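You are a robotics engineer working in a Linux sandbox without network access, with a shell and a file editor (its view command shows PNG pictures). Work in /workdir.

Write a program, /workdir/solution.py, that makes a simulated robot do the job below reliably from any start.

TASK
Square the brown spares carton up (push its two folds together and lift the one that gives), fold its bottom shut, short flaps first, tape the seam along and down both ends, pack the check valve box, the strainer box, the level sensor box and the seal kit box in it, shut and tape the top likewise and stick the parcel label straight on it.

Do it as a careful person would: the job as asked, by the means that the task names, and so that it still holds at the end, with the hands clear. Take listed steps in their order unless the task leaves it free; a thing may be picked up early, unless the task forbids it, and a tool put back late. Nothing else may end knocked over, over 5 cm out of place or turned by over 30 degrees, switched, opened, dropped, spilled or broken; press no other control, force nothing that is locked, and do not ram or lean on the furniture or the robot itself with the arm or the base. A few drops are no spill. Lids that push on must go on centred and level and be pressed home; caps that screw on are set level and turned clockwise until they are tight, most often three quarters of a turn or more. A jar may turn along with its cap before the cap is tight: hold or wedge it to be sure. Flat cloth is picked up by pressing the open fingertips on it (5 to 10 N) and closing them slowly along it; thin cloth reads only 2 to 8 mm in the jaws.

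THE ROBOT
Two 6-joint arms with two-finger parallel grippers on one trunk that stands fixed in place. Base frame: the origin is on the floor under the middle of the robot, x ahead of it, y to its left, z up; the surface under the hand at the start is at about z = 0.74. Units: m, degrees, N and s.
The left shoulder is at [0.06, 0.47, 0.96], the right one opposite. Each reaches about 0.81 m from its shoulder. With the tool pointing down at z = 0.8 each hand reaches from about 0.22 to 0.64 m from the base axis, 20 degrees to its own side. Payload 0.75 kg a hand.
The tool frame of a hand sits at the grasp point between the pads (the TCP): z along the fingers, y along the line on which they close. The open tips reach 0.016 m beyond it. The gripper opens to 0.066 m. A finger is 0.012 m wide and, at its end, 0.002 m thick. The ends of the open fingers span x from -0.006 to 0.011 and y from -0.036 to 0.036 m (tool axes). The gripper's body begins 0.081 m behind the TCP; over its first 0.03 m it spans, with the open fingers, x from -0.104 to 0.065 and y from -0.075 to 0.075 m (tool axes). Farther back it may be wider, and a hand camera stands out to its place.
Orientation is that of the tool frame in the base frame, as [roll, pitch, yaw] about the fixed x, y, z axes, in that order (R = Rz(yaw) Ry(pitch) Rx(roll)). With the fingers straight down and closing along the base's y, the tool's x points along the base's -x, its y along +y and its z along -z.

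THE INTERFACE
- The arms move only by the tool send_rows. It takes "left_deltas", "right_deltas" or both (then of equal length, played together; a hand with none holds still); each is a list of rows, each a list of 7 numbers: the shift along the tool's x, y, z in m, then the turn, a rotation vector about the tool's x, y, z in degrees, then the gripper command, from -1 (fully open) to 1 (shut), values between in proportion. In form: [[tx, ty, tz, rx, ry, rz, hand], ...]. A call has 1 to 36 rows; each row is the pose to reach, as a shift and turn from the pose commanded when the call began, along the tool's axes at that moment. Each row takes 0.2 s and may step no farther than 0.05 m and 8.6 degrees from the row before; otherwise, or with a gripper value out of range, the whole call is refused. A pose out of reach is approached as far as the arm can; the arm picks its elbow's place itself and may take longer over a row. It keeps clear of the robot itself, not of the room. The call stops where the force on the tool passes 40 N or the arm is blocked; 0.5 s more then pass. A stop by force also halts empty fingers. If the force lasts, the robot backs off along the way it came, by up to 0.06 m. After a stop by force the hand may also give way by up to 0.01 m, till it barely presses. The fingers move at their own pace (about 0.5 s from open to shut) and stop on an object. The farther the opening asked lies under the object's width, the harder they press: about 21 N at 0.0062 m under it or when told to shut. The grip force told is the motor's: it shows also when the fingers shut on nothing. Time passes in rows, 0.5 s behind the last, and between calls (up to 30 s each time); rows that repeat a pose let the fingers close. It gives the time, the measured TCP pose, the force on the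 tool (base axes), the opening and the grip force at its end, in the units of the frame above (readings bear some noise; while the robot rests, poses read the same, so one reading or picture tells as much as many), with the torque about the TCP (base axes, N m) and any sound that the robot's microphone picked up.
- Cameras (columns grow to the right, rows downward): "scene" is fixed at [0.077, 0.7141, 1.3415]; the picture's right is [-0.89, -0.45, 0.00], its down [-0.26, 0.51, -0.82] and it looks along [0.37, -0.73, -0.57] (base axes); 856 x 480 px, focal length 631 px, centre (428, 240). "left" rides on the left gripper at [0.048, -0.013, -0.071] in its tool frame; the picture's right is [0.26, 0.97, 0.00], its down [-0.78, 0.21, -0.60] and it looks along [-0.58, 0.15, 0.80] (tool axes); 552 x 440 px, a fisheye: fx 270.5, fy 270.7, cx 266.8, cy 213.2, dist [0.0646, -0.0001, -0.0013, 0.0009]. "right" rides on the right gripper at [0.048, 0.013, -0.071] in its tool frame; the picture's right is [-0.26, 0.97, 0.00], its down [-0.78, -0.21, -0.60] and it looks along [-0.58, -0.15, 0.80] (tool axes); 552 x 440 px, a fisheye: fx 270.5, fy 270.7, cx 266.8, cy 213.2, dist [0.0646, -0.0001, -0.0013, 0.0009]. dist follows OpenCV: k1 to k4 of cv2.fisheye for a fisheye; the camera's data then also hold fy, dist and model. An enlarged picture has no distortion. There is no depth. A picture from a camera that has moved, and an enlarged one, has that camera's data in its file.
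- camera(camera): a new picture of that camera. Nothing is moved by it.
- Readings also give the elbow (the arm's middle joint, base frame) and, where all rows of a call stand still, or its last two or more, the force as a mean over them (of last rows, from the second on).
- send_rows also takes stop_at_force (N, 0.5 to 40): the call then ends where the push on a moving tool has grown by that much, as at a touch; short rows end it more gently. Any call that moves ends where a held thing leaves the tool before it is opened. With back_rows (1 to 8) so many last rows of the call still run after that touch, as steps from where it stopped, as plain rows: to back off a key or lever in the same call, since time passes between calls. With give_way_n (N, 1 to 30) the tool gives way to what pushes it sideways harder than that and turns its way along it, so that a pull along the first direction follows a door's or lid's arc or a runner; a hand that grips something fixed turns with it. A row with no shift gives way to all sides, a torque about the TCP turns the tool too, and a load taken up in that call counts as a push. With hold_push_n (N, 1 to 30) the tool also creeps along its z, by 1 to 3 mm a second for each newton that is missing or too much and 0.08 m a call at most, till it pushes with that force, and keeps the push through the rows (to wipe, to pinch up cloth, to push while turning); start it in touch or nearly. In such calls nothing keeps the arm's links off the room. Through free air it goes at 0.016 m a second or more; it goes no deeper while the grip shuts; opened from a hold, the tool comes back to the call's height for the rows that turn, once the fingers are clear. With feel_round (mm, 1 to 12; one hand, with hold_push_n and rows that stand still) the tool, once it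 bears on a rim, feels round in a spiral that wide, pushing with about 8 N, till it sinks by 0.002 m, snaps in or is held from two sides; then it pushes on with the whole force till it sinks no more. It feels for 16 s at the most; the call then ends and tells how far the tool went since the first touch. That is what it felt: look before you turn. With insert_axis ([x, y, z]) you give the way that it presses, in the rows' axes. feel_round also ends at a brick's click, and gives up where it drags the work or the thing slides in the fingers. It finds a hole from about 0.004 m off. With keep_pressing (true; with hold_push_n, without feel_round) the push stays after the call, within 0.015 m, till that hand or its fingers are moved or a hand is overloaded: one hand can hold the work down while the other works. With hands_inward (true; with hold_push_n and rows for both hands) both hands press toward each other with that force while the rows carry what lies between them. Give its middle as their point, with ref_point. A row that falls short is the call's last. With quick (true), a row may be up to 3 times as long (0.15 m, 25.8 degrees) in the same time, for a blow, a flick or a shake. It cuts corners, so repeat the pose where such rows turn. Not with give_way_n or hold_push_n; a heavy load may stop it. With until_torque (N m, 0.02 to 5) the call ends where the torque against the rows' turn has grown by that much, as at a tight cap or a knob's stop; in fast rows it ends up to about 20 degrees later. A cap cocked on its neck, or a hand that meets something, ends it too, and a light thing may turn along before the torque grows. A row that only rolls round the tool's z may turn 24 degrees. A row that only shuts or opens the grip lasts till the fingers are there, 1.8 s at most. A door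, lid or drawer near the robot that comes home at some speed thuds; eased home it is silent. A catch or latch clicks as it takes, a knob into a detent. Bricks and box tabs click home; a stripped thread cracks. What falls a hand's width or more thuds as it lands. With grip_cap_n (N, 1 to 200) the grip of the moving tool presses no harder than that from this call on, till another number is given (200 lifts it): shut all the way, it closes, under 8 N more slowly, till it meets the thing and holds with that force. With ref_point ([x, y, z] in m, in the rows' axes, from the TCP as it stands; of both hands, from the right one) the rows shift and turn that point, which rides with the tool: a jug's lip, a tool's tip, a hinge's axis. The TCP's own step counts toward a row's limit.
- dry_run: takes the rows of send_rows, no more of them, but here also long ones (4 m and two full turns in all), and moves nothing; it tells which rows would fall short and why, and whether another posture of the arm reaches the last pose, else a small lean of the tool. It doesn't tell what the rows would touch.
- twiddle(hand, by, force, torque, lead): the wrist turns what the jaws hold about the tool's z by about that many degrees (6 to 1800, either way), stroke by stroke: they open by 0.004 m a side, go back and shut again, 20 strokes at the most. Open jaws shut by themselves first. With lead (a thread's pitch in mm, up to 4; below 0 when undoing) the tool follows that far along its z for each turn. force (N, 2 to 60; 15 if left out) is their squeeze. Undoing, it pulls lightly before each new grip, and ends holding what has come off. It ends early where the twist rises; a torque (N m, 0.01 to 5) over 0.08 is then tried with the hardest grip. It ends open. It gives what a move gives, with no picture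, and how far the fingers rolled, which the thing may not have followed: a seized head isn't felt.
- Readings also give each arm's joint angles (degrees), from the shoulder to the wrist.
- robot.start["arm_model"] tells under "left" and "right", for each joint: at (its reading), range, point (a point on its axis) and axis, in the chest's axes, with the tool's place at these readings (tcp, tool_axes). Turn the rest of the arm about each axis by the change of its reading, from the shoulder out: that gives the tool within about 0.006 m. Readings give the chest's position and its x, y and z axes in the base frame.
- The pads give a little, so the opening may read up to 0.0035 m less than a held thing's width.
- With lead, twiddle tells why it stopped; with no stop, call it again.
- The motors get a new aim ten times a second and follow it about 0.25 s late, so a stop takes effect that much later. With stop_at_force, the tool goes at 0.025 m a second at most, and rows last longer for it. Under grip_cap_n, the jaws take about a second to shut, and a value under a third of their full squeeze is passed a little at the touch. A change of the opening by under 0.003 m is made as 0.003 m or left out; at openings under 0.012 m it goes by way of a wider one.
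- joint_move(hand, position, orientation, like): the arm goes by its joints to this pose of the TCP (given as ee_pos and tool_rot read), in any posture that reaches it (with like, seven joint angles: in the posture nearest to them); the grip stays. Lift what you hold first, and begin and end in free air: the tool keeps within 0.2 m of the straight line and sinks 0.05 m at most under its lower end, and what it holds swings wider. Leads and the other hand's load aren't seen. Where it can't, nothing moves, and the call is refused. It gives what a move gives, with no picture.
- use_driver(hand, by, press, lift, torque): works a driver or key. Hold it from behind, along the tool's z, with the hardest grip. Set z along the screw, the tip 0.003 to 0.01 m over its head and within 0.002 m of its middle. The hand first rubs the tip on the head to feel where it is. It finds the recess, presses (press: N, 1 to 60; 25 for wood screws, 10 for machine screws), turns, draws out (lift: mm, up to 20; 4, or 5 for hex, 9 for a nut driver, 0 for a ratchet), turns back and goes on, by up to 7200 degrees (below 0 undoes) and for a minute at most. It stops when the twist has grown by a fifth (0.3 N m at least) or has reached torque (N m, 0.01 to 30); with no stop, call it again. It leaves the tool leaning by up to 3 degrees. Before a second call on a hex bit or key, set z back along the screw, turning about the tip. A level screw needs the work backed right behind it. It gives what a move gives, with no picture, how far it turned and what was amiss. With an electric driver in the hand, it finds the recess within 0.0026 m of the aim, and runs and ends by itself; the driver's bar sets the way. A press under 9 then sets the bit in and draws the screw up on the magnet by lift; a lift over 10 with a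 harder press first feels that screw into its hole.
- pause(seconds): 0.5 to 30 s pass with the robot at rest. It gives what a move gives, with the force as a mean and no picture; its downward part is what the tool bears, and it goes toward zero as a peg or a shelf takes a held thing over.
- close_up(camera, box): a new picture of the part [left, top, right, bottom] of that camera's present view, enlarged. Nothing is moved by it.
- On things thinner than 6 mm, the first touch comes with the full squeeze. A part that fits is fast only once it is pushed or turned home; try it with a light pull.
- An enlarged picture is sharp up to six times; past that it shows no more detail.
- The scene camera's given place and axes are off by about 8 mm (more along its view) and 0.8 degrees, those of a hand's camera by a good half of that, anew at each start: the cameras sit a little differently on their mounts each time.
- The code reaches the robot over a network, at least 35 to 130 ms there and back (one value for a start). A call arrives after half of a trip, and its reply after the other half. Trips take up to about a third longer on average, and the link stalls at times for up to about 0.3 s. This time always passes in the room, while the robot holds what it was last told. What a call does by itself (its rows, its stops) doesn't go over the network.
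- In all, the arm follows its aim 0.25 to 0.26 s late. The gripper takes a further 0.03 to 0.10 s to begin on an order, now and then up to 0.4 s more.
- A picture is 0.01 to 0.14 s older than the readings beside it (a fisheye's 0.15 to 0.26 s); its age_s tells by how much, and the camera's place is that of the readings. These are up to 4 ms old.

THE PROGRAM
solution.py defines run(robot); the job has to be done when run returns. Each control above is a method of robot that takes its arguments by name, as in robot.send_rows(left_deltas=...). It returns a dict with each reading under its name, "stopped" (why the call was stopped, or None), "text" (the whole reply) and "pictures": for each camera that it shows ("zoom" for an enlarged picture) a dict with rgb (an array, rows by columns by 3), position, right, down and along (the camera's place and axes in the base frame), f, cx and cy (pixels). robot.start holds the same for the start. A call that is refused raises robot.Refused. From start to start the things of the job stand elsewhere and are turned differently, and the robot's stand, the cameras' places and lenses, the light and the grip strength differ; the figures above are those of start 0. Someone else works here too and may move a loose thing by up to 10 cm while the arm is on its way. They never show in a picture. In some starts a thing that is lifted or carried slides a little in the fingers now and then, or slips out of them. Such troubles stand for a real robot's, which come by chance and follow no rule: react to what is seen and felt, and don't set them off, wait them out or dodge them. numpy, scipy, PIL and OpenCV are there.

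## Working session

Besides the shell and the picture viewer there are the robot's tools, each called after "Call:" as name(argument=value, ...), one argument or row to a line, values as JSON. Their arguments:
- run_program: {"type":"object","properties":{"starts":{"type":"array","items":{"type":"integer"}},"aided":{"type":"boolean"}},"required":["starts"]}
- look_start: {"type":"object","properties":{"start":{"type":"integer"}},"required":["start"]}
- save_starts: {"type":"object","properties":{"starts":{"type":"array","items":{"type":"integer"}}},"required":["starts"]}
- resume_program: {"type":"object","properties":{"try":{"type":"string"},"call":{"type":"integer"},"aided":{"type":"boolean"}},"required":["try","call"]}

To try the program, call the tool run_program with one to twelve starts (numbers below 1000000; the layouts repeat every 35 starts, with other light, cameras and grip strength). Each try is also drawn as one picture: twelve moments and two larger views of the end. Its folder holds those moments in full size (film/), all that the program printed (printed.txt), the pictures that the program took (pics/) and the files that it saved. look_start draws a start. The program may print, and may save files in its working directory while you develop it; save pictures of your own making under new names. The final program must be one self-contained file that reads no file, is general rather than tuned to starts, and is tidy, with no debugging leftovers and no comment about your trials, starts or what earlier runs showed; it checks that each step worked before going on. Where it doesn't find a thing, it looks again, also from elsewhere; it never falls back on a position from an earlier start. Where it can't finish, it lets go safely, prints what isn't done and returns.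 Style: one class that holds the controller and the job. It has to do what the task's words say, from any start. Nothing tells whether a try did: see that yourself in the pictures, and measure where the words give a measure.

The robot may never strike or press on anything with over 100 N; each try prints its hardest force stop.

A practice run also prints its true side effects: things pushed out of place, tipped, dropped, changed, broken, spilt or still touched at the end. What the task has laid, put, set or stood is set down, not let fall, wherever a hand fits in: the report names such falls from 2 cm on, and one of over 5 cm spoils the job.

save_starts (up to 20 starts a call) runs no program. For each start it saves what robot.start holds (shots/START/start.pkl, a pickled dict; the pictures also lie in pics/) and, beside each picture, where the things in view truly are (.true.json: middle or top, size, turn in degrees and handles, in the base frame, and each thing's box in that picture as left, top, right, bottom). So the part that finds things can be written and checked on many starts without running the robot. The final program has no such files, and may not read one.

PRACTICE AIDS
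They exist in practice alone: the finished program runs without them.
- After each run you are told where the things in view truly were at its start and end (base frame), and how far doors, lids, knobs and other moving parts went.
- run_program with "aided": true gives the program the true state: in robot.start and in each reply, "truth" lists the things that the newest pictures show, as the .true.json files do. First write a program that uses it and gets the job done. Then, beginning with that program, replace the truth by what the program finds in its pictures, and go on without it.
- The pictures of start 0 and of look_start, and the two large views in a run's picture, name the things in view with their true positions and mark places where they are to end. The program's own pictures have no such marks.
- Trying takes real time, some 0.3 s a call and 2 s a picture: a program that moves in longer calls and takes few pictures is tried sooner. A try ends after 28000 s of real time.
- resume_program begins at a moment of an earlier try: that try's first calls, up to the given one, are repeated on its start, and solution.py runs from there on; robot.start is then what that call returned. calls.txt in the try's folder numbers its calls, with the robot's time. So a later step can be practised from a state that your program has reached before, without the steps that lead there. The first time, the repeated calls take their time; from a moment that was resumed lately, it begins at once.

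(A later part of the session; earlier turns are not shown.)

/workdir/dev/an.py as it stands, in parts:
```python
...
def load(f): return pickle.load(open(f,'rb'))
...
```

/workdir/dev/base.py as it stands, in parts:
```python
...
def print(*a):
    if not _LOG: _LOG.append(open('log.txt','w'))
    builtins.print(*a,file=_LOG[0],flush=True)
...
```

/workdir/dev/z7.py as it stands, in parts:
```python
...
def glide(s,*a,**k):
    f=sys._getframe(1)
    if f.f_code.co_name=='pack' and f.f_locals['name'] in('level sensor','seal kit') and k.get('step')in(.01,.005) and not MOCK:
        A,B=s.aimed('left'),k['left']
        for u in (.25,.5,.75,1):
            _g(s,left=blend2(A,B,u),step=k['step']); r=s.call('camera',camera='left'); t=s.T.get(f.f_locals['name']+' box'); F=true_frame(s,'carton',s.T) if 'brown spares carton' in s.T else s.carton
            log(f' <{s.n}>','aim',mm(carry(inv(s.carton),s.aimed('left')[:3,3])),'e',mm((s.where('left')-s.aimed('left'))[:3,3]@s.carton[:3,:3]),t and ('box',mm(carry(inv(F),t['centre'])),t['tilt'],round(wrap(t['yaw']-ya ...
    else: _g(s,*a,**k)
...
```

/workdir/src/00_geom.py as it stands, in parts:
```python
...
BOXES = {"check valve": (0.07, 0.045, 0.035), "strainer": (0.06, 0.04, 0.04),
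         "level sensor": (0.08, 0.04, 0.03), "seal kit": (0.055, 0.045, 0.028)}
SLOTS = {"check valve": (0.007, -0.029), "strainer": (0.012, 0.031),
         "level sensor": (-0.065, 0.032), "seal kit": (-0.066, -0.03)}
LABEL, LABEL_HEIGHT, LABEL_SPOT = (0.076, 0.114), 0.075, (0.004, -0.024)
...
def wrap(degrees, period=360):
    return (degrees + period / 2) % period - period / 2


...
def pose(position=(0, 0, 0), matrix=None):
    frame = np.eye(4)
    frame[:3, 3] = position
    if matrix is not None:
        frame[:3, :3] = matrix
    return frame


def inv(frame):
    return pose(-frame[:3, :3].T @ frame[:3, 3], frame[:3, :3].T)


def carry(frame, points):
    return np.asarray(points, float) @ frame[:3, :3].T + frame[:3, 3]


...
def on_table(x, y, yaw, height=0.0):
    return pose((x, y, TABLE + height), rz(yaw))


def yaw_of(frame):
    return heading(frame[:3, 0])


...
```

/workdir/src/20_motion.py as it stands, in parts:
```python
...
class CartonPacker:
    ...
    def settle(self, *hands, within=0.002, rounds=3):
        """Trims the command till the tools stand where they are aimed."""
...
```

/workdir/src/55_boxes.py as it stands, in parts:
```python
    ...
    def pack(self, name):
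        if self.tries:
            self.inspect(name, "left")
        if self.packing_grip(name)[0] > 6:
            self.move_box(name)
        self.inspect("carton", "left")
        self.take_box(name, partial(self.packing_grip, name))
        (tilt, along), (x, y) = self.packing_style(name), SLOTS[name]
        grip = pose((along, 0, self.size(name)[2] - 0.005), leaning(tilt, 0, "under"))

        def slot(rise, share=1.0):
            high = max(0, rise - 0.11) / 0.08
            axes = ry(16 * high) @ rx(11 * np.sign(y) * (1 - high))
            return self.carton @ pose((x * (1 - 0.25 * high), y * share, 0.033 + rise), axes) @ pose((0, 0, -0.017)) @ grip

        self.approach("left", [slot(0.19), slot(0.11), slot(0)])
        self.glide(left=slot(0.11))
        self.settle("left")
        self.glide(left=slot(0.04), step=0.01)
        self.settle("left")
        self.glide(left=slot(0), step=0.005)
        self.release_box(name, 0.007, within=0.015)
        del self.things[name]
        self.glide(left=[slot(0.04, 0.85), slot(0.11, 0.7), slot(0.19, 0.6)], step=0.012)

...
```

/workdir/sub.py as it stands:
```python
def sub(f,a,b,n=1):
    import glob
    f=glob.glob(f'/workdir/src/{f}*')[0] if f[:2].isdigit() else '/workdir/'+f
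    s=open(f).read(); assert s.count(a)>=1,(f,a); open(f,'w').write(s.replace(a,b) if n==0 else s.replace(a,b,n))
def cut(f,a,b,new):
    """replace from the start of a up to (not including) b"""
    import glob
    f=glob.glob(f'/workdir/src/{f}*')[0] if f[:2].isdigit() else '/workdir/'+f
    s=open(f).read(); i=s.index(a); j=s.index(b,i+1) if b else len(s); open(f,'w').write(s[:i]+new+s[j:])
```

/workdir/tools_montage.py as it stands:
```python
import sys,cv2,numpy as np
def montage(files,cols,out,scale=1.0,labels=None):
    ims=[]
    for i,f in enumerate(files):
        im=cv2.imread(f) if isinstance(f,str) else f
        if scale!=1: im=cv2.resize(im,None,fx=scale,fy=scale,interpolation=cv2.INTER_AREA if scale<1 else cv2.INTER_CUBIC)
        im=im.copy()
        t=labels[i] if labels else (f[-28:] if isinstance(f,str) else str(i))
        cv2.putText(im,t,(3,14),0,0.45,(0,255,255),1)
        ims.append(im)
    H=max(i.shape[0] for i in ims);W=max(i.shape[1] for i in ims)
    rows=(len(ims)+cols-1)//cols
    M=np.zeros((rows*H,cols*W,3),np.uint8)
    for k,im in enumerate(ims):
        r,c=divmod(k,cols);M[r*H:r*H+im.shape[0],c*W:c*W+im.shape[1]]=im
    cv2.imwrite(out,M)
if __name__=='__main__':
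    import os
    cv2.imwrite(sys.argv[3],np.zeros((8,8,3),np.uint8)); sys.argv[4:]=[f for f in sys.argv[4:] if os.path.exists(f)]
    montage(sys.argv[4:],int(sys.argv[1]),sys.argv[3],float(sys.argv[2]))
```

```bash
cd /workdir && cat src/30_look.py src/35_find.py src/45_plan.py; cat dev/devtail.py
```

```text
    # ---- looking

    def look(self, hand):
        """A picture of a hand's camera, with what is needed to relate it to the room."""
        picture = self.call("camera", camera=hand)["pictures"][hand]
        tints, q = tints_of(picture["rgb"]), self.read_joints(hand)
        if hand not in self.table_tint:
            green = (tints[..., 0] < 0.05) & (tints[..., 1] - tints[..., 0] > 0.25)
            self.table_tint[hand] = np.median(tints[green], axis=0)
        return self.posed({
            "hand": hand, "q": q, "torques": weight_torques(hand, q, self.load[hand]), "opening": self.opening(hand),
            "other": self.body(OTHER[hand], self.joints(OTHER[hand]))[0], "tints": tints - self.table_tint[hand],
            "focal": vec(picture["f"], picture["fy"]), "centre": vec(picture["cx"], picture["cy"]),
            "bend": [*picture["dist"][::-1], 1]})

    def camera_at(self, view, errors):
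        """The camera's pose in the tool frame and in the room."""
        mount = self.mount[view["hand"]] @ nudge(errors[12:])
        return {**view, "mount": mount,
                "pose": forward(view["hand"], view["q"] + errors[:6] + errors[6:12] * view["torques"]) @ mount}

    def posed(self, view):
        """The view as the calibration now places it, with the robot's own fingers and other arm blanked out."""
        view = self.camera_at(view, self.errors[view["hand"]])
        own, hidden = {**view, "pose": view["mount"]}, np.zeros(view["tints"].shape[:2], np.uint8)
        base = hand_points(0).reshape(2, -1, 3)[1, 2:10] + (0, view["opening"] / 2, 0)
        ahead = carry(inv(view["pose"]), view["other"])[:, 2] > 0.02
        shapes = [project(view, view["other"][ahead])] if ahead.any() else []
        for side in (-1, 1):
            shapes += [project(own, np.vstack([finger_outline(view["opening"], side), base[4:] * (1, side, 1)])),
                       project(own, base * (1, side, 1))]
        for shape in shapes:
            cv2.fillConvexPoly(hidden, cv2.convexHull(shape.astype(np.int32)), 1)
        rows, columns = np.indices(hidden.shape)
        hidden = cv2.dilate(hidden, np.ones((7, 7))) | (np.hypot(columns - view["centre"][0], rows - view["centre"][1]) > 305)
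        view["shown"] = np.where(hidden[..., None], np.float32(np.nan), view["tints"])
        return view

    def calibrate(self, views, flat=None):
        """Finds the arms' errors from the fingers in the pictures, and from the flat carton (x, y, yaw) if given."""
        change = np.zeros(2 * len(ERRORS) + 3)
        change[:-3] = np.concatenate([(self.errors[hand] - ERRORS) / LEEWAY for hand in SIDE])

        def unpack(change):
            errors = dict(zip(SIDE, ERRORS + change[:-3].reshape(2, -1) * LEEWAY))
            return errors, flat and on_table(*flat + change[-3:] * (0.05, 0.05, 10))

        for reach in (40, 20, 10, 4, 3) if flat else (25, 10, 4):
            frame = unpack(change)[1]
            fingers = [match_fingers(view, min(reach, 4) if flat else reach) for view in views]
            matches = [flat and match_edges(placed(frame, flat_shape()), view, reach) for view in views]

            def misses(change):
                errors, frame = unpack(change)
                parts, found = flat and placed(frame, flat_shape()), []
                for view, (points, pixels, across), match in zip(views, fingers, matches):
                    view = self.camera_at(view, errors[view["hand"]])
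                    found.append(((project({**view, "pose": view["mount"]}, points) - pixels) * across).sum(1) / 2)
                    found += [edge_misses(parts, view, match)] if flat else []
                return np.concatenate(found)

            change = solve(misses, change, max(1, reach / 5))[0]
            self.errors, frame = unpack(change)
            views[:] = [self.posed(view) for view in views]
        return frame


    def sighting(self, hand, target, distance, axes):
        """The tool pose from which the hand's camera sees a point over the fingertips."""
        return tool_at(target, axes, self.mount[hand][:3, 3] + unit((-0.36, 0, 0.93)) * distance)

    def look_at(self, hand, target, distance, toward=None, tilts=(10, 25, 40)):
        toward = heading(SHOULDER[hand] - target) if toward is None else toward
        views = [(far, tilt, swing) for far in (1, 1.25) for tilt in tilts for swing in (0, -25, 25)]
        ways = [[self.sighting(hand, target, distance * far, leaning(tilt, toward + swing, "under"))]
                for far, tilt, swing in views]
        costs = [far + abs(tilt - tilts[0]) / 60 + abs(swing) / 80 for far, tilt, swing in views]
        self.approach(hand, *ways, gap=JAW, costs=costs, without=())
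        return self.look(hand)

    def overview(self, hands):
        """Pictures of the table from high up."""
        views = []
        for hand in hands:
            for x in (0.3, 0.49):
                self.approach(hand, [pose((x, 0.28 * SIDE[hand] - 0.08, 1.08), leaning(0, 180, "under"))], gap=JAW)
                views.append(self.look(hand))
        return views

    def varied_views(self, hand, target, count=6):
        """Pictures of a point from postures that differ as much as can be."""
        tools = [self.sighting(hand, target, distance, leaning(tilt, toward) @ rz(roll))
                 for tilt, distance in ((10, 0.36), (25, 0.25), (35, 0.45), (45, 0.33), (60, 0.27), (60, 0.45))
                 for toward in range(0, 360, 30) for roll in range(0, 360, 60)]
        options = np.array([q for tool in tools if tool[0, 3] > 0.22 for q, in postures(hand, [tool])
                            if abs(q[3]) < 110 and q[0] > -5 and q[2] < 135 and strain(q[None]) < 0.1
                            and self.room(hand, q).min() > 0.02])
        chosen, weights, views = [self.goal[hand]], vec(1, 2, 2, 0.5, 1, 0.4), []
        for _ in range(count):
            chosen.append(options[cdist(options * weights, chosen * weights).min(1).argmax()])
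        del chosen[0]
        while chosen:
            self.travel(hand, chosen.pop(np.abs(chosen - self.goal[hand]).max(1).argmin()))
            views.append(self.look(hand))
        return views

    # ---- finding things

    @property
    def carton(self):
        return self.things["carton"]

    def note(self, name, frame, form=None):
        """Notes where a thing is, and the room that it takes. A form is a shape followed by its values."""
        self.things[name], self.forms[name] = frame, form or self.forms[name]
        corners = np.vstack([carry(own, CORNERS * half) for own, half, _ in built(self.forms[name])])
        self.blocks[name] = [block(frame @ own, low, high)
                             for own, low, high in BULK.get(name, [(pose(), corners.min(0), corners.max(0))])]

    def expect_carton(self, frame, form, mishaps=()):
        """Notes how the carton should be after a step, and the other forms that it may have taken."""
        self.note("carton", frame, form)
        self.mishaps["carton"] = list(mishaps)

    def judge(self, name, guess, form, views):
        """Fits a thing to the pictures from a guess (x, y, yaw). Gives how well they agree, its frame and its form."""
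        (shape, *values), (_, height, step) = form, MODELS[name]

        def parts(x, y, yaw, rise, *values):
            return placed(on_table(x, y, yaw, height + rise), shape(*values))

        nearest = min(np.linalg.norm(view["pose"][:3, 3] - on_table(*guess, height)[:3, 3]) for view in views)
        reaches = [reach for reach in (24, 12, 6) if reach < 6 or reach * nearest < 400 * step] + [4, 3]
        values, met, _ = fit(parts, (*guess, 0, *values), (step, step, 8, 0.003, *FORM_LEEWAY.get(shape, ())), views, reaches)
        return (met * cover(skin(parts(*values), step / 2), pose(), views)[0],
                on_table(*values[:3], height + values[3]), (shape, *values[4:]))

    def recognise(self, name, views, anywhere=False, least=None):
        """Searches pictures for a thing, near its last place or anywhere. Notes it and tells if it was found."""
        (_, height, step), last = MODELS[name], self.things.get(name)
        area, yaws = grid((0.2, -0.85), (0.9, 0.65), step), np.arange(0, 360, 15.0)
        if last is not None and not anywhere:
            area = area[np.linalg.norm(area[:, :2] - last[:2, 3], axis=1) < 0.13]
        if name in ("carton", "leaflet"):
            yaws = np.arange(-45, 46, 7.5) + (90 * (name == "carton") if last is None else yaw_of(last))
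        others, level = self.obstacles((name, *BOXES, "gun", "table", "unknown")), area + UP * (TABLE + 0.005)
        area = area[(distances([self.tabletop], level)[0] < 0) & (distances(others, level).min(0) > 0.008)]
        fits = [(0, 0, None, None)]
        for searching in (True,) if last is None else (False, True):
            for form in dict.fromkeys([self.forms[name], *self.mishaps[name]]):
                if max(one[0] for one in fits) < 1.6 * LEAST_MATCH[name]:
                    guesses = search(built(form), height, views, area, yaws, step) if searching else [place_of(last)]
                    for match, frame, fitted in (self.judge(name, guess, form, views) for guess in guesses):
                        surprise = last is not None and (apart(last, frame) > 0.03 or form != self.forms[name])
                        fits.append((match, match * (0.8 if surprise else 1), frame, fitted))
        fits = [one[1:] for one in fits if one[0] > (least or LEAST_MATCH[name])]
        if fits:
            self.note(name, *max(fits, key=lambda one: one[0])[1:])
        return bool(fits)

    def inspect(self, name, *hands):
        """Finds a thing from places that show it well. If it is gone, looks closely at what is most like it."""
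        for distance, lost in ((1, name not in self.things), (1.4, False), (1, True)):
            if lost and not self.recognise(name, self.overview(hands), anywhere=True, least=0.06):
                break
            corners = np.vstack([carry(inv(frame), CORNERS * half) for frame, half in self.blocks[name]])
            radius = np.linalg.norm(corners - corners.mean(0), axis=1).max()
            views = [self.look_at(hand, corners.mean(0), distance * (0.17 + radius)) for hand in hands]
            if self.recognise(name, views):
                return views
        raise Trouble(f"the {name} is nowhere to be seen")

    def confirm(self, name, hand):
        """A last look at a thing from close by."""
        expected, seen = self.things[name], self.recognise(name, [self.look(hand)])
        if apart(expected, self.things[name]) > 0.015 or not (seen or self.tries):
            raise Trouble(f"the {name} is no longer where it was")

    def close_in(self, name, hands, approach):
        """Approaches a thing and looks at it again. If it is not found where expected, inspects it and begins anew."""
        for _ in range(4):
            expected, form, result = self.things[name], self.forms[name], approach()
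            if self.recognise(name, [self.look(hand) for hand in hands]) and apart(expected, self.things[name]) < 0.018:
                return result
            self.note(name, expected, form)
            self.inspect(name, *(SIDE if name == "carton" else hands))
            if apart(expected, self.things[name]) < 0.012:
                return approach()
        raise Trouble(f"the {name} does not stay in its place")

    def outline_table(self, views):
        cells = grid((0.1, -1), (1.1, 0.8), 0.008) + UP * TABLE
        green = np.array([likeness(tints_at(view, project(view, cells[None]))[0], 0) for view in views])
        cells = cells[np.nansum(green, 0) > 0.5 * np.isfinite(green).sum(0) + 0.3]
        middle, size, yaw = cv2.minAreaRect(np.float32(cells[:, :2]))
        self.tabletop = block(on_table(*middle, yaw), (*-vec(*size) / 2, -1), (*vec(*size) / 2, 1))

    def survey(self):
        """Calibrates both arms on the flat carton, and finds the table's outline and all that lies on it."""
        self.blocks["unknown"] = [block(pose(), (0, -1, 0), (1, 1, TABLE + 0.08)), block(pose(), (0.62, -1, 0), (1, 1, 1.05))]
        for _ in range(3):
            views = self.overview(SIDE)
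            self.calibrate(views)
            self.outline_table(views)
            if not self.recognise("carton", views, anywhere=True, least=0.2):
                continue
            for hand in SIDE:
                self.park(OTHER[hand])
                views += self.varied_views(hand, carry(self.carton, (-0.075, 0, 0)))
            self.note("carton", self.calibrate(views, place_of(self.carton)))
            if self.judge("carton", place_of(self.carton), (flat_shape,), views)[0] > 0.65:
                break
        else:
            raise Trouble("the flat carton is not seen well enough to calibrate the arms")
        self.park("right")
        self.outline_table(views)
        for name in list(MODELS)[1:]:
            if not (self.recognise(name, views[:4], True) or self.recognise(name, views, True)):
                self.inspect(name, "left" if name in (*BOXES, "label") else "right")
        del self.blocks["unknown"]
    # ---- where to work

    def clearance(self, frame, points, names):
        return distances([one for name in names for one in self.blocks[name]], carry(frame, points)).min()

    def inside(self, points):
        """How far points are from the table's edges."""
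        return -distances([self.tabletop], points).max()

    def plan_places(self):
        """Chooses where the carton is squared, where it is folded and packed, and where it is taped."""
        fixed, start = ("label", "leaflet", "gun"), self.carton
        edge = 0.4 - self.inside(vec(0.4, -0.2, TABLE)[None])
        sheet, upright = outline(-0.26, 0.11, 0.125, 0.01), outline(-0.115, 0.115, 0.09)
        squaring = np.vstack([
            sweep("left", [chisel("left", x, z) for x, z in ((0.11, 0), (0.135, 0), (0.16, 0.1), (0.27, 0.15))]),
            sweep("right", [chisel("right", x, 0) for x in (-0.25, -0.28)]),
            *(outline(0, 0.11 + 1.1 * z, 0.125, z) for z in (0.03, 0.055, 0.08))])
        turning = np.vstack([sweep(hand, [pose((0, -0.035, 0.1)) @ spindle(hand, out, 90) for out in (END, 0.15)])
                             for hand in SIDE])
        at_first = min(0.012, self.clearance(start, sheet, fixed))

        def lack(have, need, scale=0.01):
            return (max(0, need - have) / scale) ** 2

        def from_left(frame, point=(0, 0, 0)):
            return np.linalg.norm(carry(frame, point)[:2] - SHOULDER["left"][:2])

        def flat_cost(frame):
            cost = lack(self.clearance(frame, sheet, fixed), 0.02) + lack(self.clearance(frame, squaring, fixed), 0.02)
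            cost += lack(0.61, from_left(frame, (0.11, 0, 0))) + lack(0.57, stretch("right", frame @ heel(135)))
            cost += lack(carry(frame, [(0.11, 0.048, 0), (-0.26, 0.048, 0)])[:, 0].min(), edge + 0.03)
            cost += lack(self.clearance(blend(start, frame, 0.5), sheet, fixed), at_first, 0.005)
            return cost + (np.linalg.norm(frame[:2, 3] - (0.38, -0.1)) / 0.1) ** 2 + ((yaw_of(frame) - 92) / 15) ** 2

        def bench_cost(frame):
            cost = lack(self.clearance(frame, upright, fixed), 0.02) + lack(self.clearance(frame, turning, fixed), 0.02)
            cost += lack(0.605, from_left(frame)) + lack(frame[0, 3], edge + 0.07)
            cost += lack(0.565, stretch("right", frame @ flap_grip("right", SHUT["top"], -42, 0.08, 70)))
            return cost + (np.linalg.norm(frame[:2, 3] - (0.37, -0.06)) / 0.1) ** 2 + ((yaw_of(frame) - 100) / 10) ** 2

        places = [on_table(x, y, yaw) for x in np.arange(0.3, 0.47, 0.015) for y in np.arange(-0.2, 0.04, 0.015)
                  for yaw in (78, 86, 93, 100, 107)]
        self.flat_place, self.bench = min(places, key=flat_cost), min(places, key=bench_cost)
        if flat_cost(start) < flat_cost(self.flat_place) + 0.5:
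            self.flat_place = start
        out = np.clip(edge + 0.11, 0.385, 0.41)
        self.tape_places = {"bottom": on_table(out, -0.205, 126), "top": on_table(out, -0.22, 130)}

    def work_area(self):
        """What has to be free of boxes for the carton and the hands."""
        areas = [(blend(self.carton, self.flat_place, share), (-0.26, -0.13), (0.13, 0.13)) for share in (0.3, 0.6)]
        areas += [(self.flat_place, (-0.26, -0.13), (0.18, 0.13)), (self.flat_place, (0, -0.05), (0.27, 0.05)),
                  (self.bench, (-0.13, -0.125), (0.15, 0.125)), (self.bench, (0, -0.05), (0.24, 0.05)),
                  (self.tape_places["bottom"], (-0.15, -0.11), (0.15, 0.1))]
        return [block(frame, (*low, -1), (*high, 1)) for frame, low, high in areas]

    def free_spot(self, name):
        """A place for a box that is off the work area, clear of other things and easy to reach."""
        size = self.size(name)
        others = self.obstacles((name, "table", "stand"))
        area, ring = self.work_area(), outline(-size[0] / 2, size[0] / 2, size[1] / 2)
        fingers = outline(-0.02, 0.02, size[1] / 2 + 0.02)

        def cost(frame):
            points = carry(frame, ring)
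            margins = (distances(area, points).min() - 0.01, distances(others, points).min() - 0.03,
                       distances(others, carry(frame, fingers)).min() - 0.025,
                       self.inside(points) - 0.03)
            away = np.linalg.norm(frame[:2, 3] - SHOULDER["left"][:2])
            return (np.minimum(margins, 0) ** 2).sum() / 0.01 ** 2 + ((away - 0.46) / 0.1) ** 2

        spots = [on_table(x, y, heading(SHOULDER["left"][:2] - (x, y)) + 25)
                 for x in np.arange(0.26, 0.63, 0.02) for y in np.arange(0.06, 0.6, 0.02)]
        return min(spots, key=cost)



# ======== development only
import time,signal,pickle,builtins,base64,zlib,traceback,sys,os
np.set_printoptions(precision=4, suppress=True, linewidth=200)
_T0=time.time(); _LOG=[]; MOCK=bool(os.environ.get('MOCKRUN'))
def log(*a):
    if not _LOG: _LOG.append(open('log.txt','w'))
    builtins.print(*a,file=_LOG[0],flush=True)
def keep(name,obj): pickle.dump(obj,open(name+'.pkl','wb'))
TN={'carton':('brown spares carton',180),'label':('parcel label',-90),'gun':('blue tape gun',0),'leaflet':('carton leaflet',90),**{n:(n+' box',0) for n in BOXES}}
SPY=[]
def mm(v): return ','.join(f'{1000*x:.0f}' for x in v)
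def angles(T):
    g=lambda n:(f"{T['brown spares carton '+n]['now']:.0f}" if 'brown spares carton '+n in T else '.')
    return f"w{g('left wall') if g('left wall')!='.' else g('right wall')} "+' '.join(e[0].upper()+'/'.join(g(f'{s} {e} flap') for s in('front','back','left','right')) for e in('bottom','top'))
def true_frame(c,name,T):
    t=T.get(TN[name][0])
    if not t or name not in c.things: return None
    F=c.things[name]
    if name=='carton' and c.forms[name][0] is standing_shape:
        yaw=yaw_of(F)+wrap(t['yaw']-yaw_of(F),180); b=T.get('brown spares carton back wall'); y=rz(yaw)[:,1]
        m=(np.array(t['centre'])+b['centre'])/2 if b else np.array(t['centre'])-y*.075*np.sign((np.array(t['centre'])-F[:3,3])@y)
        return on_table(*m[:2],yaw)
    return on_table(*t['centre'][:2],t['yaw']+TN[name][1],MODELS[name][1])@pose((-.0965*(name=='leaflet'),0,0))
class Dev(CartonPacker):
    n=0; seen={}; limit=5000; T={}; scores=[]; short=0
    def call(s,name,**kw):
        if time.time()-_T0>s.limit: raise SystemExit('watchdog')
        signal.alarm(400)
        r=super().call(name,**kw); s.n+=1
        if name in('send_rows','joint_move'): s.T={}
        if name in('camera','close_up'): s.T={**s.T,**{t['name']:t for t in r.get('truth') or []}}
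        for k in r:
            if 'out of reach' in k: log(' SHORT',s.n,s.at(),k[:5],str(r[k])[:90])
        if r.get('stopped'): log(' STOP',s.n,s.at(),r['stopped'][:110])
        if r.get('heard'):
            w=str(r['heard']).replace(',',' ').split(); log(' ~',s.n,s.at(),' '.join(f'{w.count(x)}{x}' for x in dict.fromkeys(w)))
        return r
    def at(s):
        f=sys._getframe(1)
        while f.f_back and f.f_code.co_name in('call','send','follow','glide','both','roll','back_off','travel','approach','settle','jaws','anchor','bite','dab','<lambda>','close_in','line_up','follow'): f=f.f_back
        return f'{f.f_code.co_name[:8]}{f.f_lineno-f.f_code.co_firstlineno}'
    def look(s,hand):
        v=super().look(hand); v['n']=s.n; v['T']=s.T; return v
    def judge(s,*a):
        r=super().judge(*a); s.scores.append(r); return r
    def follow(s,paths,*a,**k):
        if MOCK:
            for h,p in paths.items():
                x=strain(np.array(p)); B=[s.body(h,q,s.gap[h]) for q in p[::-3]]; tag=s.at().rstrip("0123456789")
                if x>5 and tag not in('overview','varied_v'): s.seen[f'{h[0]} strain {tag}']=max(round(x),s.seen.get(f'{h[0]} strain {tag}',0))
                for n,b in s.blocks.items():
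                    r=min((distances(b,P)-t).min() for P,t in B)
                    if r<.002 and n not in('table','carton') and not(tag[:4] in('take','drag','put_') and n in(*BOXES,'gun')) and not(tag[:5] in('stick','peel_') and n=='label') and not(tag[:4] in('shut','swiv') and n=='gun'):
                        w=f'{h[0]} {n[:5]} {tag}'; s.seen[w]=min(round(1000*r),s.seen.get(w,9))
        return super().follow(paths,*a,**k)
    def bare(s):
        d={k:v for k,v in s.__dict__.items() if k not in('robot','reading','scores')}
        d['forms']=(s.forms['carton'][0].__name__,*s.forms['carton'][1:]); d['mishaps']=[(f[0].__name__,*f[1:]) for f in s.mishaps['carton']]
        return {**d,'reading':{k:v for k,v in s.reading.items() if k not in('pictures','truth','text')}}
    def recognise(s,name,views,anywhere=False,least=None):
        s.scores=[]; old=s.things.get(name); T={}
        for v in views: T.update(v['T'])
        if not MOCK: keep(f'r{s.n:04d}{name[:4]}',(s.bare(),name,[{k:x for k,x in v.items() if k not in('tints','shown')} for v in views]))
        if MOCK:
            if old is None:
                s.things[name]=pose(); s.note(name,true_frame(s,name,T))
            return True
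        ok=super().recognise(name,views,anywhere,least); F=true_frame(s,name,T); o=''
        if ok and old is not None: e=inv(old)@s.things[name]; o+=f' mv {mm(e[:2,3])},{yaw_of(e):.0f}'
        if ok and F is not None: e=inv(F)@s.things[name]; o+=f' err {mm(e[:3,3])},{wrap(yaw_of(e),180):.0f}'
        if name=='carton' and s.forms[name][1:]: o+=f" form {np.round(s.forms[name][1:][-4:][:1+3*(s.forms[name][0] is standing_shape)]).astype(int).tolist()} {angles(T)}"
        log(f" [{s.n}] {name[:5]} {sys._getframe(1).f_code.co_name[:3]} {'/'.join(f'{100*r[0]:.0f}' for r in s.scores)}{'' if ok else ' NO'}{o}")
        return ok
    def glide(s,*a,**k):
        super().glide(*a,**k)
        if SPY and not MOCK:
            tag=s.at()
            if SPY[0](tag): s.spy(tag)
    def spy(s,tag):
        p=s.scene; X=carry(inv(camera_pose(p)),s.where('right')[:3,3]-UP*.08 if tag[:4]=='swiv' else carry(s.carton,(0,0,.1))); u=X[:2]/X[2]*p['f']+(p['cx'],p['cy']); w=int(np.clip(.3*p['f']/X[2],72,400)); h=int(w*.56)
        x=int(np.clip(u[0],w,856-w)); y=int(np.clip(u[1],h,480-h)); r=s.call('close_up',camera='scene',box=[x-w,y-h,x+w,y+h]); t=s.T.get('brown spares carton')
        log(f'  <{s.n}>',tag,' '.join(f"{h[0]}e {mm((s.where(h)-s.aimed(h))[:3,3]@s.carton[:3,:3])}" for h in SIDE),t and f"C {mm(carry(inv(s.carton),t['centre']))} y{wrap(t['yaw']-yaw_of(s.carton),180):.0f} t{t['tilt']}",angles(s.T),s.roller() if tag[:4]=='tape' else s.gunlog() if tag[:4]=='swiv' else '',f"o{1000*s.opening('left'):.0f}" if tag[:4]=='stan' else '')
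    def gunlog(s):
        t=s.T.get('blue tape gun'); return t and f"GUN {mm(t['centre'])} y{t['yaw']} t{t['tilt']} tcp {mm(s.where('right')[:3,3])} o{1000*s.opening('right'):.0f}"
    def roller(s):
        t=s.T.get('blue tape gun')
        if not t or not s.load['right'] or 'handles' not in t: return ''
        G=s.where('right')@inv(s.held['right']); a=carry(G,(-.0935,-.017,0))-G[:3,3]; b=np.array(t['handles'][0])-t['centre']
        R=Rotation.align_vectors([b],[a])[0].as_matrix()@G[:3,:3]; P=np.array(t['centre'])+R@ROLLER; F=true_frame(s,'carton',s.T) if 'brown spares carton' in s.T else s.carton
        return f"ROLL true {mm(carry(inv(F),P))} thought {mm(carry(inv(s.carton)@G,ROLLER))}"
    def plan_places(s):
        super().plan_places(); log(' places',[(*F[:2,3].round(2).tolist(),round(yaw_of(F))) for F in(s.carton,s.flat_place,s.bench)],'edge',round(.4-s.inside(vec(.4,-.2,TABLE)[None]),3))
    def check_held_gun(s):
        old=s.held['right']
        if MOCK: return
        keep(f'r{s.n+1:04d}held',(s.bare(),'held',[]))
        super().check_held_gun(); t=s.T.get('blue tape gun'); o=''
        if t and 'handles' in t: G=s.where('right')@inv(s.held['right']); o=f"err c {mm(G[:3,3]-t['centre'])} h {mm(carry(G,(-.0935,-.017,0))-t['handles'][0])}"
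        log(f' [{s.n}] held',mm(s.held['right'][:3,3]),turn_of(inv(old)@s.held['right']).round(1),'roller mv',mm(carry(inv(s.held['right']),ROLLER)-carry(inv(old),ROLLER)),o)
    def tape_seen(s,views,points):
        r=super().tape_seen(views,points); MOCK or log(f' [{s.n}] tape {r:.2f}'); return r if not MOCK else 1-(sys._getframe(1).f_code.co_name=='is_upright')
    def in_carton(s,name,views):
        if MOCK: return True
        keep(f'r{s.n:04d}in',(s.bare(),name,[{k:x for k,x in v.items() if k not in('tints','shown')} for v in views]))
        r=super().in_carton(name,views); log(f' [{s.n}] in {name[:5]} {r}'); return r
    def lag(s,*h):
        r=super().lag(*h); f=sys._getframe(1).f_code.co_name
        if f!='settle' and not MOCK: log(f' lag {f[:6]} {1000*r:.0f}')
        return r*(f=='settle' or not MOCK)
    def check_hold(s):
        if MOCK: return
        log(f' hold {1000*np.linalg.norm(np.subtract(*(carry(s.where(h),(0,0,TIP)) for h in SIDE))):.0f}'); super().check_hold()
    def is_labelled(s): return MOCK or super().is_labelled()
    def let_go(s):
        e=sys.exc_info()
        if MOCK and e[1]: raise e[1]
        if e[1]: log(' TROUBLE',s.n,str(e[1])[:70],[f'{f.name[:8]}{f.lineno}' for f in traceback.extract_tb(e[2])][1:4])
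        super().let_go()
    def mark(s,name):
        if s.seen: log(' ',name,str(s.seen).replace("'",'')); s.seen.clear()
        keep('state_'+name,s.bare()); MOCK or log('==',name,'tries',s.tries+1,'call',s.n,'t',int(s.reading['time_s']),'wall',int(time.time()-_T0))
if MOCK:
    Dev.calibrate=lambda s,views,flat=None:flat and on_table(*flat); Dev.judge=lambda *a:(1,)
    Dev.outline_table=lambda s,views:setattr(s,'tabletop',block(pose(),(s.robot.edge,-.9,0),(s.robot.edge+.74,.45,2)))
def restore(c,d):
    c.__dict__.update(d); f=lambda x:(globals()[x[0]],*x[1:])
    if 'shape' in d: d={**d,'forms':(d['shape'],*d['forms']['carton']),'mishaps':[]}; c.holding={h:None for h in SIDE}; c.held=dict(c.holding); c.tries=0; c.things={n:on_table(*place_of(F)) if n in BOXES else F for n,F in c.things.items()}
    c.gun_spot=d.get('gun_spot',d['things'].get('gun') if d['gun_home'] is not None else None)
    if d['forms'][0]=='tube_shape': d={**d,'forms':(*d['forms'],HALF_TUBE)[:3],'mishaps':[]}
    c.forms={**{n:m[:1] for n,m in MODELS.items()},'carton':f(d['forms'])}; c.mishaps={**{n:[] for n in MODELS},'carton':[f(x) for x in d['mishaps']]}
def begin(robot):
    signal.alarm(400); c=Dev.__new__(Dev)
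    if STATE:
        restore(c,pickle.loads(zlib.decompress(base64.b64decode(STATE)))); c.robot=robot; c.reading={**c.reading,**robot.start}
    else:
        c.__init__(robot); c.scene={k:v for k,v in robot.start['pictures']['scene'].items() if k!='rgb'}
    return c
NAMES='survey square stand shortsb tapeb aside lay upright splay pack shortst tapet label tidy'.split()
def drive(robot,until=None,before=None):
    c=begin(robot); steps=list(zip(NAMES,c.steps()))
    try:
        for name,(_,step,check) in steps[NAMES.index(FROM)+1 if FROM else 0:]:
            if before: before(c,name)
            if not c.attempt(step,check): raise RuntimeError('gave up')
            c.mark(name)
            if name==until: return c
        for h in SIDE: c.park(h)
    except Exception as e:
        if MOCK: raise
        log('FAILED',name,repr(e),[f'{f.name}{f.lineno}' for f in traceback.extract_tb(sys.exc_info()[2])][1:]); c.mark('failed')
    return c
```

```bash
cd /workdir && cat dev/an.py | head -30; ls runs | tail -15; cat > tmp/a1.py <<'EOF'
import sys,glob,pickle
exec(open('dev/an.py').read())
for d in sorted(glob.glob('runs/06[4-7]_start*')):
    fs=sorted(glob.glob(d+'/r*in.pkl'))
    if not fs: continue
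    st,name,views=pickle.load(open(fs[0],'rb'))
    T={}
    for v in views: T.update(v['T'])
    C=st['things']['carton']
    t=T.get('brown spares carton'); b=T.get('brown spares carton back wall')
    if t and b:
        C=on_table(*((np.array(t['centre'])+b['centre'])/2)[:2], yaw_of(C)+wrap(t['yaw']-yaw_of(C),180))
    print(d[5:],' | '.join(f"{n[:5]} {np.round(1000*carry(inv(C),T[n+' box']['centre'])).astype(int)} y{wrap(T[n+' box']['yaw']-yaw_of(C),180):.0f} t{T[n+' box'].get('tilt')}" for n in BOXES if n+' box' in T))
EOF
export OMP_NUM_THREADS=1; timeout 100 python3 tmp/a1.py
```

```text
import sys,os,glob
sys.path.insert(0,'/workdir'); os.chdir('/workdir')
exec(''.join(open(f).read() for f in sorted(glob.glob('src/*.py')) if '99_' not in f)+open('dev/devtail.py').read()+open('dev/consts.py').read())
from tools_montage import montage
cv2.imwrite('tmp/m.png',np.zeros((8,8,3),np.uint8))
def load(f): return pickle.load(open(f,'rb'))
exec(open('pm').read().split("if __name__")[0].split('\n',2)[2])
def state(f):
    d,name,views=load(f); c=Dev.__new__(Dev); restore(c,d); F=files(f.split('/')[-2]); out=[]
    for v in views:
        v=dict(v); v['rgb']=cv2.imread(F[v['n']])[...,::-1]; v['tints']=tints_of(v['rgb'])-c.table_tint[v['hand']]; out.append(c.posed(v))
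    return c,name,out
def truth(views):
    T={}
    for v in views: T.update(v['T'])
    return T
066_start67
066_start68
067_start102
067_start53
067_start62
067_start67
067_start68
067_start69
067_start70
067_start83
067_start85
067_start88
067_start89
067_start92
068_start102
064_start40 check [  5 -31  23] y0 t3 | strai [23 35 26] y-1 t5 | level [-64  37  22] y4 t0 | seal  [ 414 -288   14] y-63 t0
064_start46 check [  1 -30  21] y3 t0 | strai [13 35 26] y-1 t4 | level [-59  33  22] y2 t0 | seal  [-65 -30  21] y-1 t0
064_start49 check [  9 -29  23] y1 t3 | strai [16 34 26] y-1 t4 | level [-66  33  22] y5 t0 | seal  [-70 -32  21] y1 t0
064_start51 check [  3 -30  23] y1 t3 | strai [14 33 26] y0 t4 | level [-62  34  22] y0 t0 | seal  [-68 -35  21] y1 t0
064_start57 check [  1 -31  23] y1 t3 | strai [16 35 26] y-1 t4 | level [-61  36  22] y0 t0 | seal  [-72 -31  21] y-2 t0
067_start102 check [  4 -28  23] y0 t3 | strai [14 37 26] y2 t4 | level [259 -73  15] y82 t0 | seal  [ 300 -181   14] y-85 t0
067_start53 check [  6 -28  23] y1 t3 | strai [ 7 34 25] y-1 t4 | level [-65  36  22] y0 t0 | seal  [-72 -28  21] y-3 t0
067_start62 check [  3 -32  23] y1 t3 | strai [11 34 26] y0 t4 | level [-64  32  22] y0 t0 | seal  [-66 -31  21] y0 t0
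067_start67 check [  8 -29  23] y1 t3 | strai [12 33 26] y-1 t4 | level [-60  32  22] y1 t0 | seal  [-66 -32  21] y0 t0
067_start68 check [  2 -35  23] y0 t3 | strai [ 3 35 23] y-1 t0 | level [-71  31  22] y3 t0 | seal  [-75 -33  21] y2 t0
067_start69 check [  5 -30  23] y1 t3 | strai [11 35 25] y0 t4 | level [-60  35  22] y3 t0 | seal  [-68 -34  21] y0 t0
067_start70 check [  5 -32  23] y0 t3 | strai [11 32 26] y0 t4 | level [-63  33  22] y3 t0 | seal  [-67 -33  21] y0 t0
067_start83 check [  3 -31  23] y1 t3 | strai [ 8 34 25] y-1 t4 | level [-63  32  22] y0 t0 | seal  [-68 -34  21] y-1 t0
067_start85 check [  7 -33  23] y1 t3 | strai [11 34 26] y0 t4 | level [-67  32  22] y6 t0 | seal  [-65 -31  21] y0 t0
067_start89 check [  4 -32  23] y1 t3 | strai [13 33 26] y0 t4 | level [ 303 -116   29] y-78 t22 | seal  [ 293 -191   14] y-62 t0
067_start92 check [  7 -32  23] y-0 t3 | strai [ 8 34 25] y-1 t4 | level [-64  36  22] y-1 t0 | seal  [-70 -33  21] y-4 t0
```

```bash
cd /workdir && cat > tmp/e28.py <<'EOF'
from sub import *
sub('00','''SLOTS = {"check valve": (0.007, -0.029), "strainer": (0.012, 0.031),
         "level sensor": (-0.065, 0.032), "seal kit": (-0.066, -0.03)}''','''SLOTS = {"check valve": (0.01, -0.029), "strainer": (0.013, 0.031),
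         "level sensor": (-0.072, 0.032), "seal kit": (-0.074, -0.03)}''')
sub('55','''            return self.carton @ pose((x * (1 - 0.25 * high), y * share, 0.033 + rise), axes) @ pose((0, 0, -0.017)) @ grip
''','''            place = (x * np.interp(rise, (0.045, 0.06, 0.11, 0.19), (1, 0.86, 0.86, 0.68)), y * share, 0.033 + rise)
            return self.carton @ pose(place, axes) @ pose((0, 0, -0.017)) @ grip
''')
sub('55','''        self.glide(left=slot(0.04), step=0.01)
        self.settle("left")
        self.glide(left=slot(0), step=0.005)
''','''        self.glide(left=slot(0.06), step=0.01)
        self.settle("left")
        self.glide(left=[slot(0.045), slot(0)], step=0.004)
''')
EOF
PYTHONPATH=. python3 tmp/e28.py; cat mockall; export OMP_NUM_THREADS=1; timeout 550 ./mockall "0 1 2 3 4 5 6 7 8 9 10 11 12 14 16 17" "18 19 20 21 22 23 24 25 26 27 28 29 30 31 33 34" 2>&1 | cut -c1-200 | tail -90
```

```text
#!/bin/bash
# ./mockall "0 2 4" "8 11"
cd /workdir; export OMP_NUM_THREADS=1; ./mk dev/z1.py
timeout 550 python3 dev/mock.py $1 > tmp/o1.txt & M=1 timeout 550 python3 dev/mock.py $2 > tmp/o2.txt; wait
cat tmp/o1.txt tmp/o2.txt | cut -c1-220; cat tmp/mock/log.txt tmp/mock1/log.txt | tr '\n' ' ' | sed 's/START/\n/g; s/  */ /g' | cut -c1-500
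Trouble: the left hand cannot work at [ 0.302 -0.164  0.853].
0 FAILED Trouble('the left hand cannot work at [ 0.302 -0.164  0.853]') ['attempt2226', 'let_go2356', 'attempt2222', 'shut_and_tape2147', 'fold_long_flaps1584', 'line_up1017', 'close_in1218', 'approac
1 ok t=1137
2 ok t=1237
3 ok t=1146
4 ok t=1174
5 ok t=1192
6 ok t=1162
7 ok t=1159
8 ok t=1140
9 ok t=1162
10 ok t=1177
11 ok t=1195
12 ok t=1136
14 ok t=1169
16 ok t=1199
17 ok t=1146
18 ok t=1155
19 ok t=1237
20 ok t=1156
21 ok t=1153
22 ok t=1184
23 ok t=1139
24 ok t=1164
25 ok t=1149
26 ok t=1147
27 ok t=1141
28 ok t=1155
29 ok t=1146
30 ok t=1112
31 ok t=1183
33 ok t=1204
34 ok t=1179

 0 places [(0.31, -0.12, 105), (0.33, -0.09, 93), (0.34, -0.0, 100)] edge 0.19 
 1 places [(0.39, -0.07, 115), (0.38, -0.09, 93), (0.36, -0.05, 100)] edge 0.22 tapet {r stand tape_sea: -4} 
 2 places [(0.38, -0.16, 112), (0.36, -0.06, 93), (0.36, -0.02, 100)] edge 0.27 tapet {r stand tape_sea: -4} 
 3 places [(0.39, -0.03, 118), (0.38, -0.09, 93), (0.36, -0.05, 100)] edge 0.22 tapet {r stand tape_sea: -4} 
 4 places [(0.5, -0.11, 69), (0.36, -0.08, 93), (0.38, -0.03, 100)] edge 0.265 tapet {r stand tape_sea: -4} 
 5 places [(0.41, -0.1, 122), (0.38, -0.09, 93), (0.36, -0.05, 100)] edge 0.22 tapet {r stand tape_sea: -4} 
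 6 places [(0.38, -0.12, 124), (0.38, -0.09, 93), (0.36, -0.05, 100)] edge 0.22 tapet {r stand tape_sea: -4} 
 7 places [(0.41, -0.07, 107), (0.38, -0.09, 93), (0.36, -0.05, 100)] edge 0.22 tapet {r stand tape_sea: -4} 
 8 places [(0.45, -0.1, 75), (0.36, -0.09, 93), (0.36, -0.05, 100)] edge 0.22 tapet {r stand tape_sea: -4} 
 9 places [(0.38, -0.14, 79), (0.38, -0.09, 93), (0.36, -0.05, 100)] edge 0.22 tapet {r stand tape_sea: -4} 
 10 places [(0.41, -0.16, 93), (0.38, -0.09, 93), (0.36, -0.05, 100)] edge 0.22 tapet {r stand tape_sea: -4} 
 11 places [(0.36, -0.05, 101), (0.38, -0.08, 93), (0.38, -0.03, 100)] edge 0.27 tapet {r stand tape_sea: -4} 
 12 places [(0.44, -0.04, 98), (0.38, -0.09, 93), (0.36, -0.05, 100)] edge 0.22 tapet {r stand tape_sea: -4} 
 14 places [(0.42, -0.18, 92), (0.38, -0.09, 93), (0.36, -0.05, 100)] edge 0.22 tapet {r stand tape_sea: -4} 
 16 places [(0.37, -0.12, 84), (0.37, -0.12, 84), (0.36, -0.05, 100)] edge 0.22 tapet {r stand tape_sea: -4} 
 17 places [(0.44, -0.15, 84), (0.38, -0.09, 93), (0.36, -0.05, 100)] edge 0.22 tapet {r stand tape_sea: -4} 
 18 places [(0.33, -0.2, 90), (0.3, -0.2, 93), (0.3, -0.06, 100)] edge 0.22 square {r gun square_u: 1} tapet {r stand tape_sea: -4} 
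 19 places [(0.51, -0.12, 90), (0.41, -0.11, 93), (0.39, -0.03, 100)] edge 0.32 pack {l label drag_box: 1} tapet {r stand tape_sea: -4} 
 20 places [(0.39, -0.1, 115), (0.38, -0.09, 93), (0.36, -0.05, 100)] edge 0.22 tapet {r stand tape_sea: -4} 
 21 places [(0.49, -0.06, 89), (0.33, -0.05, 93), (0.36, -0.0, 100)] edge 0.22 splay {r strain look_at: 5} tapet {r stand tape_sea: -4} 
 22 places [(0.44, -0.17, 91), (0.38, -0.09, 93), (0.36, -0.05, 100)] edge 0.22 tapet {r stand tape_sea: -4} 
 23 places [(0.4, -0.04, 116), (0.38, -0.09, 93), (0.36, -0.05, 100)] edge 0.22 tapet {r stand tape_sea: -4} 
 24 places [(0.42, -0.08, 91), (0.38, -0.09, 93), (0.36, -0.05, 100)] edge 0.22 tapet {r stand tape_sea: -4} 
 25 places [(0.37, -0.15, 105), (0.38, -0.09, 93), (0.36, -0.05, 100)] edge 0.22 tapet {r stand tape_sea: -4} 
 26 places [(0.37, -0.13, 109), (0.38, -0.09, 93), (0.36, -0.05, 100)] edge 0.22 tapet {r stand tape_sea: -4} 
 27 places [(0.45, -0.12, 75), (0.33, -0.11, 93), (0.34, -0.02, 100)] edge 0.21 tapet {r stand tape_sea: -4} 
 28 places [(0.38, -0.12, 114), (0.38, -0.09, 93), (0.36, -0.05, 100)] edge 0.22 tapet {r stand tape_sea: -4} 
 29 places [(0.46, -0.06, 111), (0.38, -0.09, 93), (0.36, -0.05, 100)] edge 0.22 tapet {r stand tape_sea: -4} 
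 30 places [(0.46, -0.02, 90), (0.38, -0.09, 93), (0.36, -0.05, 100)] edge 0.22 tapet {r stand tape_sea: -4} 
 31 places [(0.41, -0.18, 90), (0.36, -0.09, 93), (0.36, -0.05, 100)] edge 0.22 tapet {r stand tape_sea: -4} 
 33 places [(0.4, -0.14, 81), (0.32, -0.09, 100), (0.36, -0.05, 100)] edge 0.22 tapet {r stand tape_sea: -4} 
 34 places [(0.47, -0.07, 79), (0.36, -0.06, 93), (0.38, -0.0, 100)] edge 0.27 square {r gun square_u: -7} tapet {r stand tape_sea: -4} 
```

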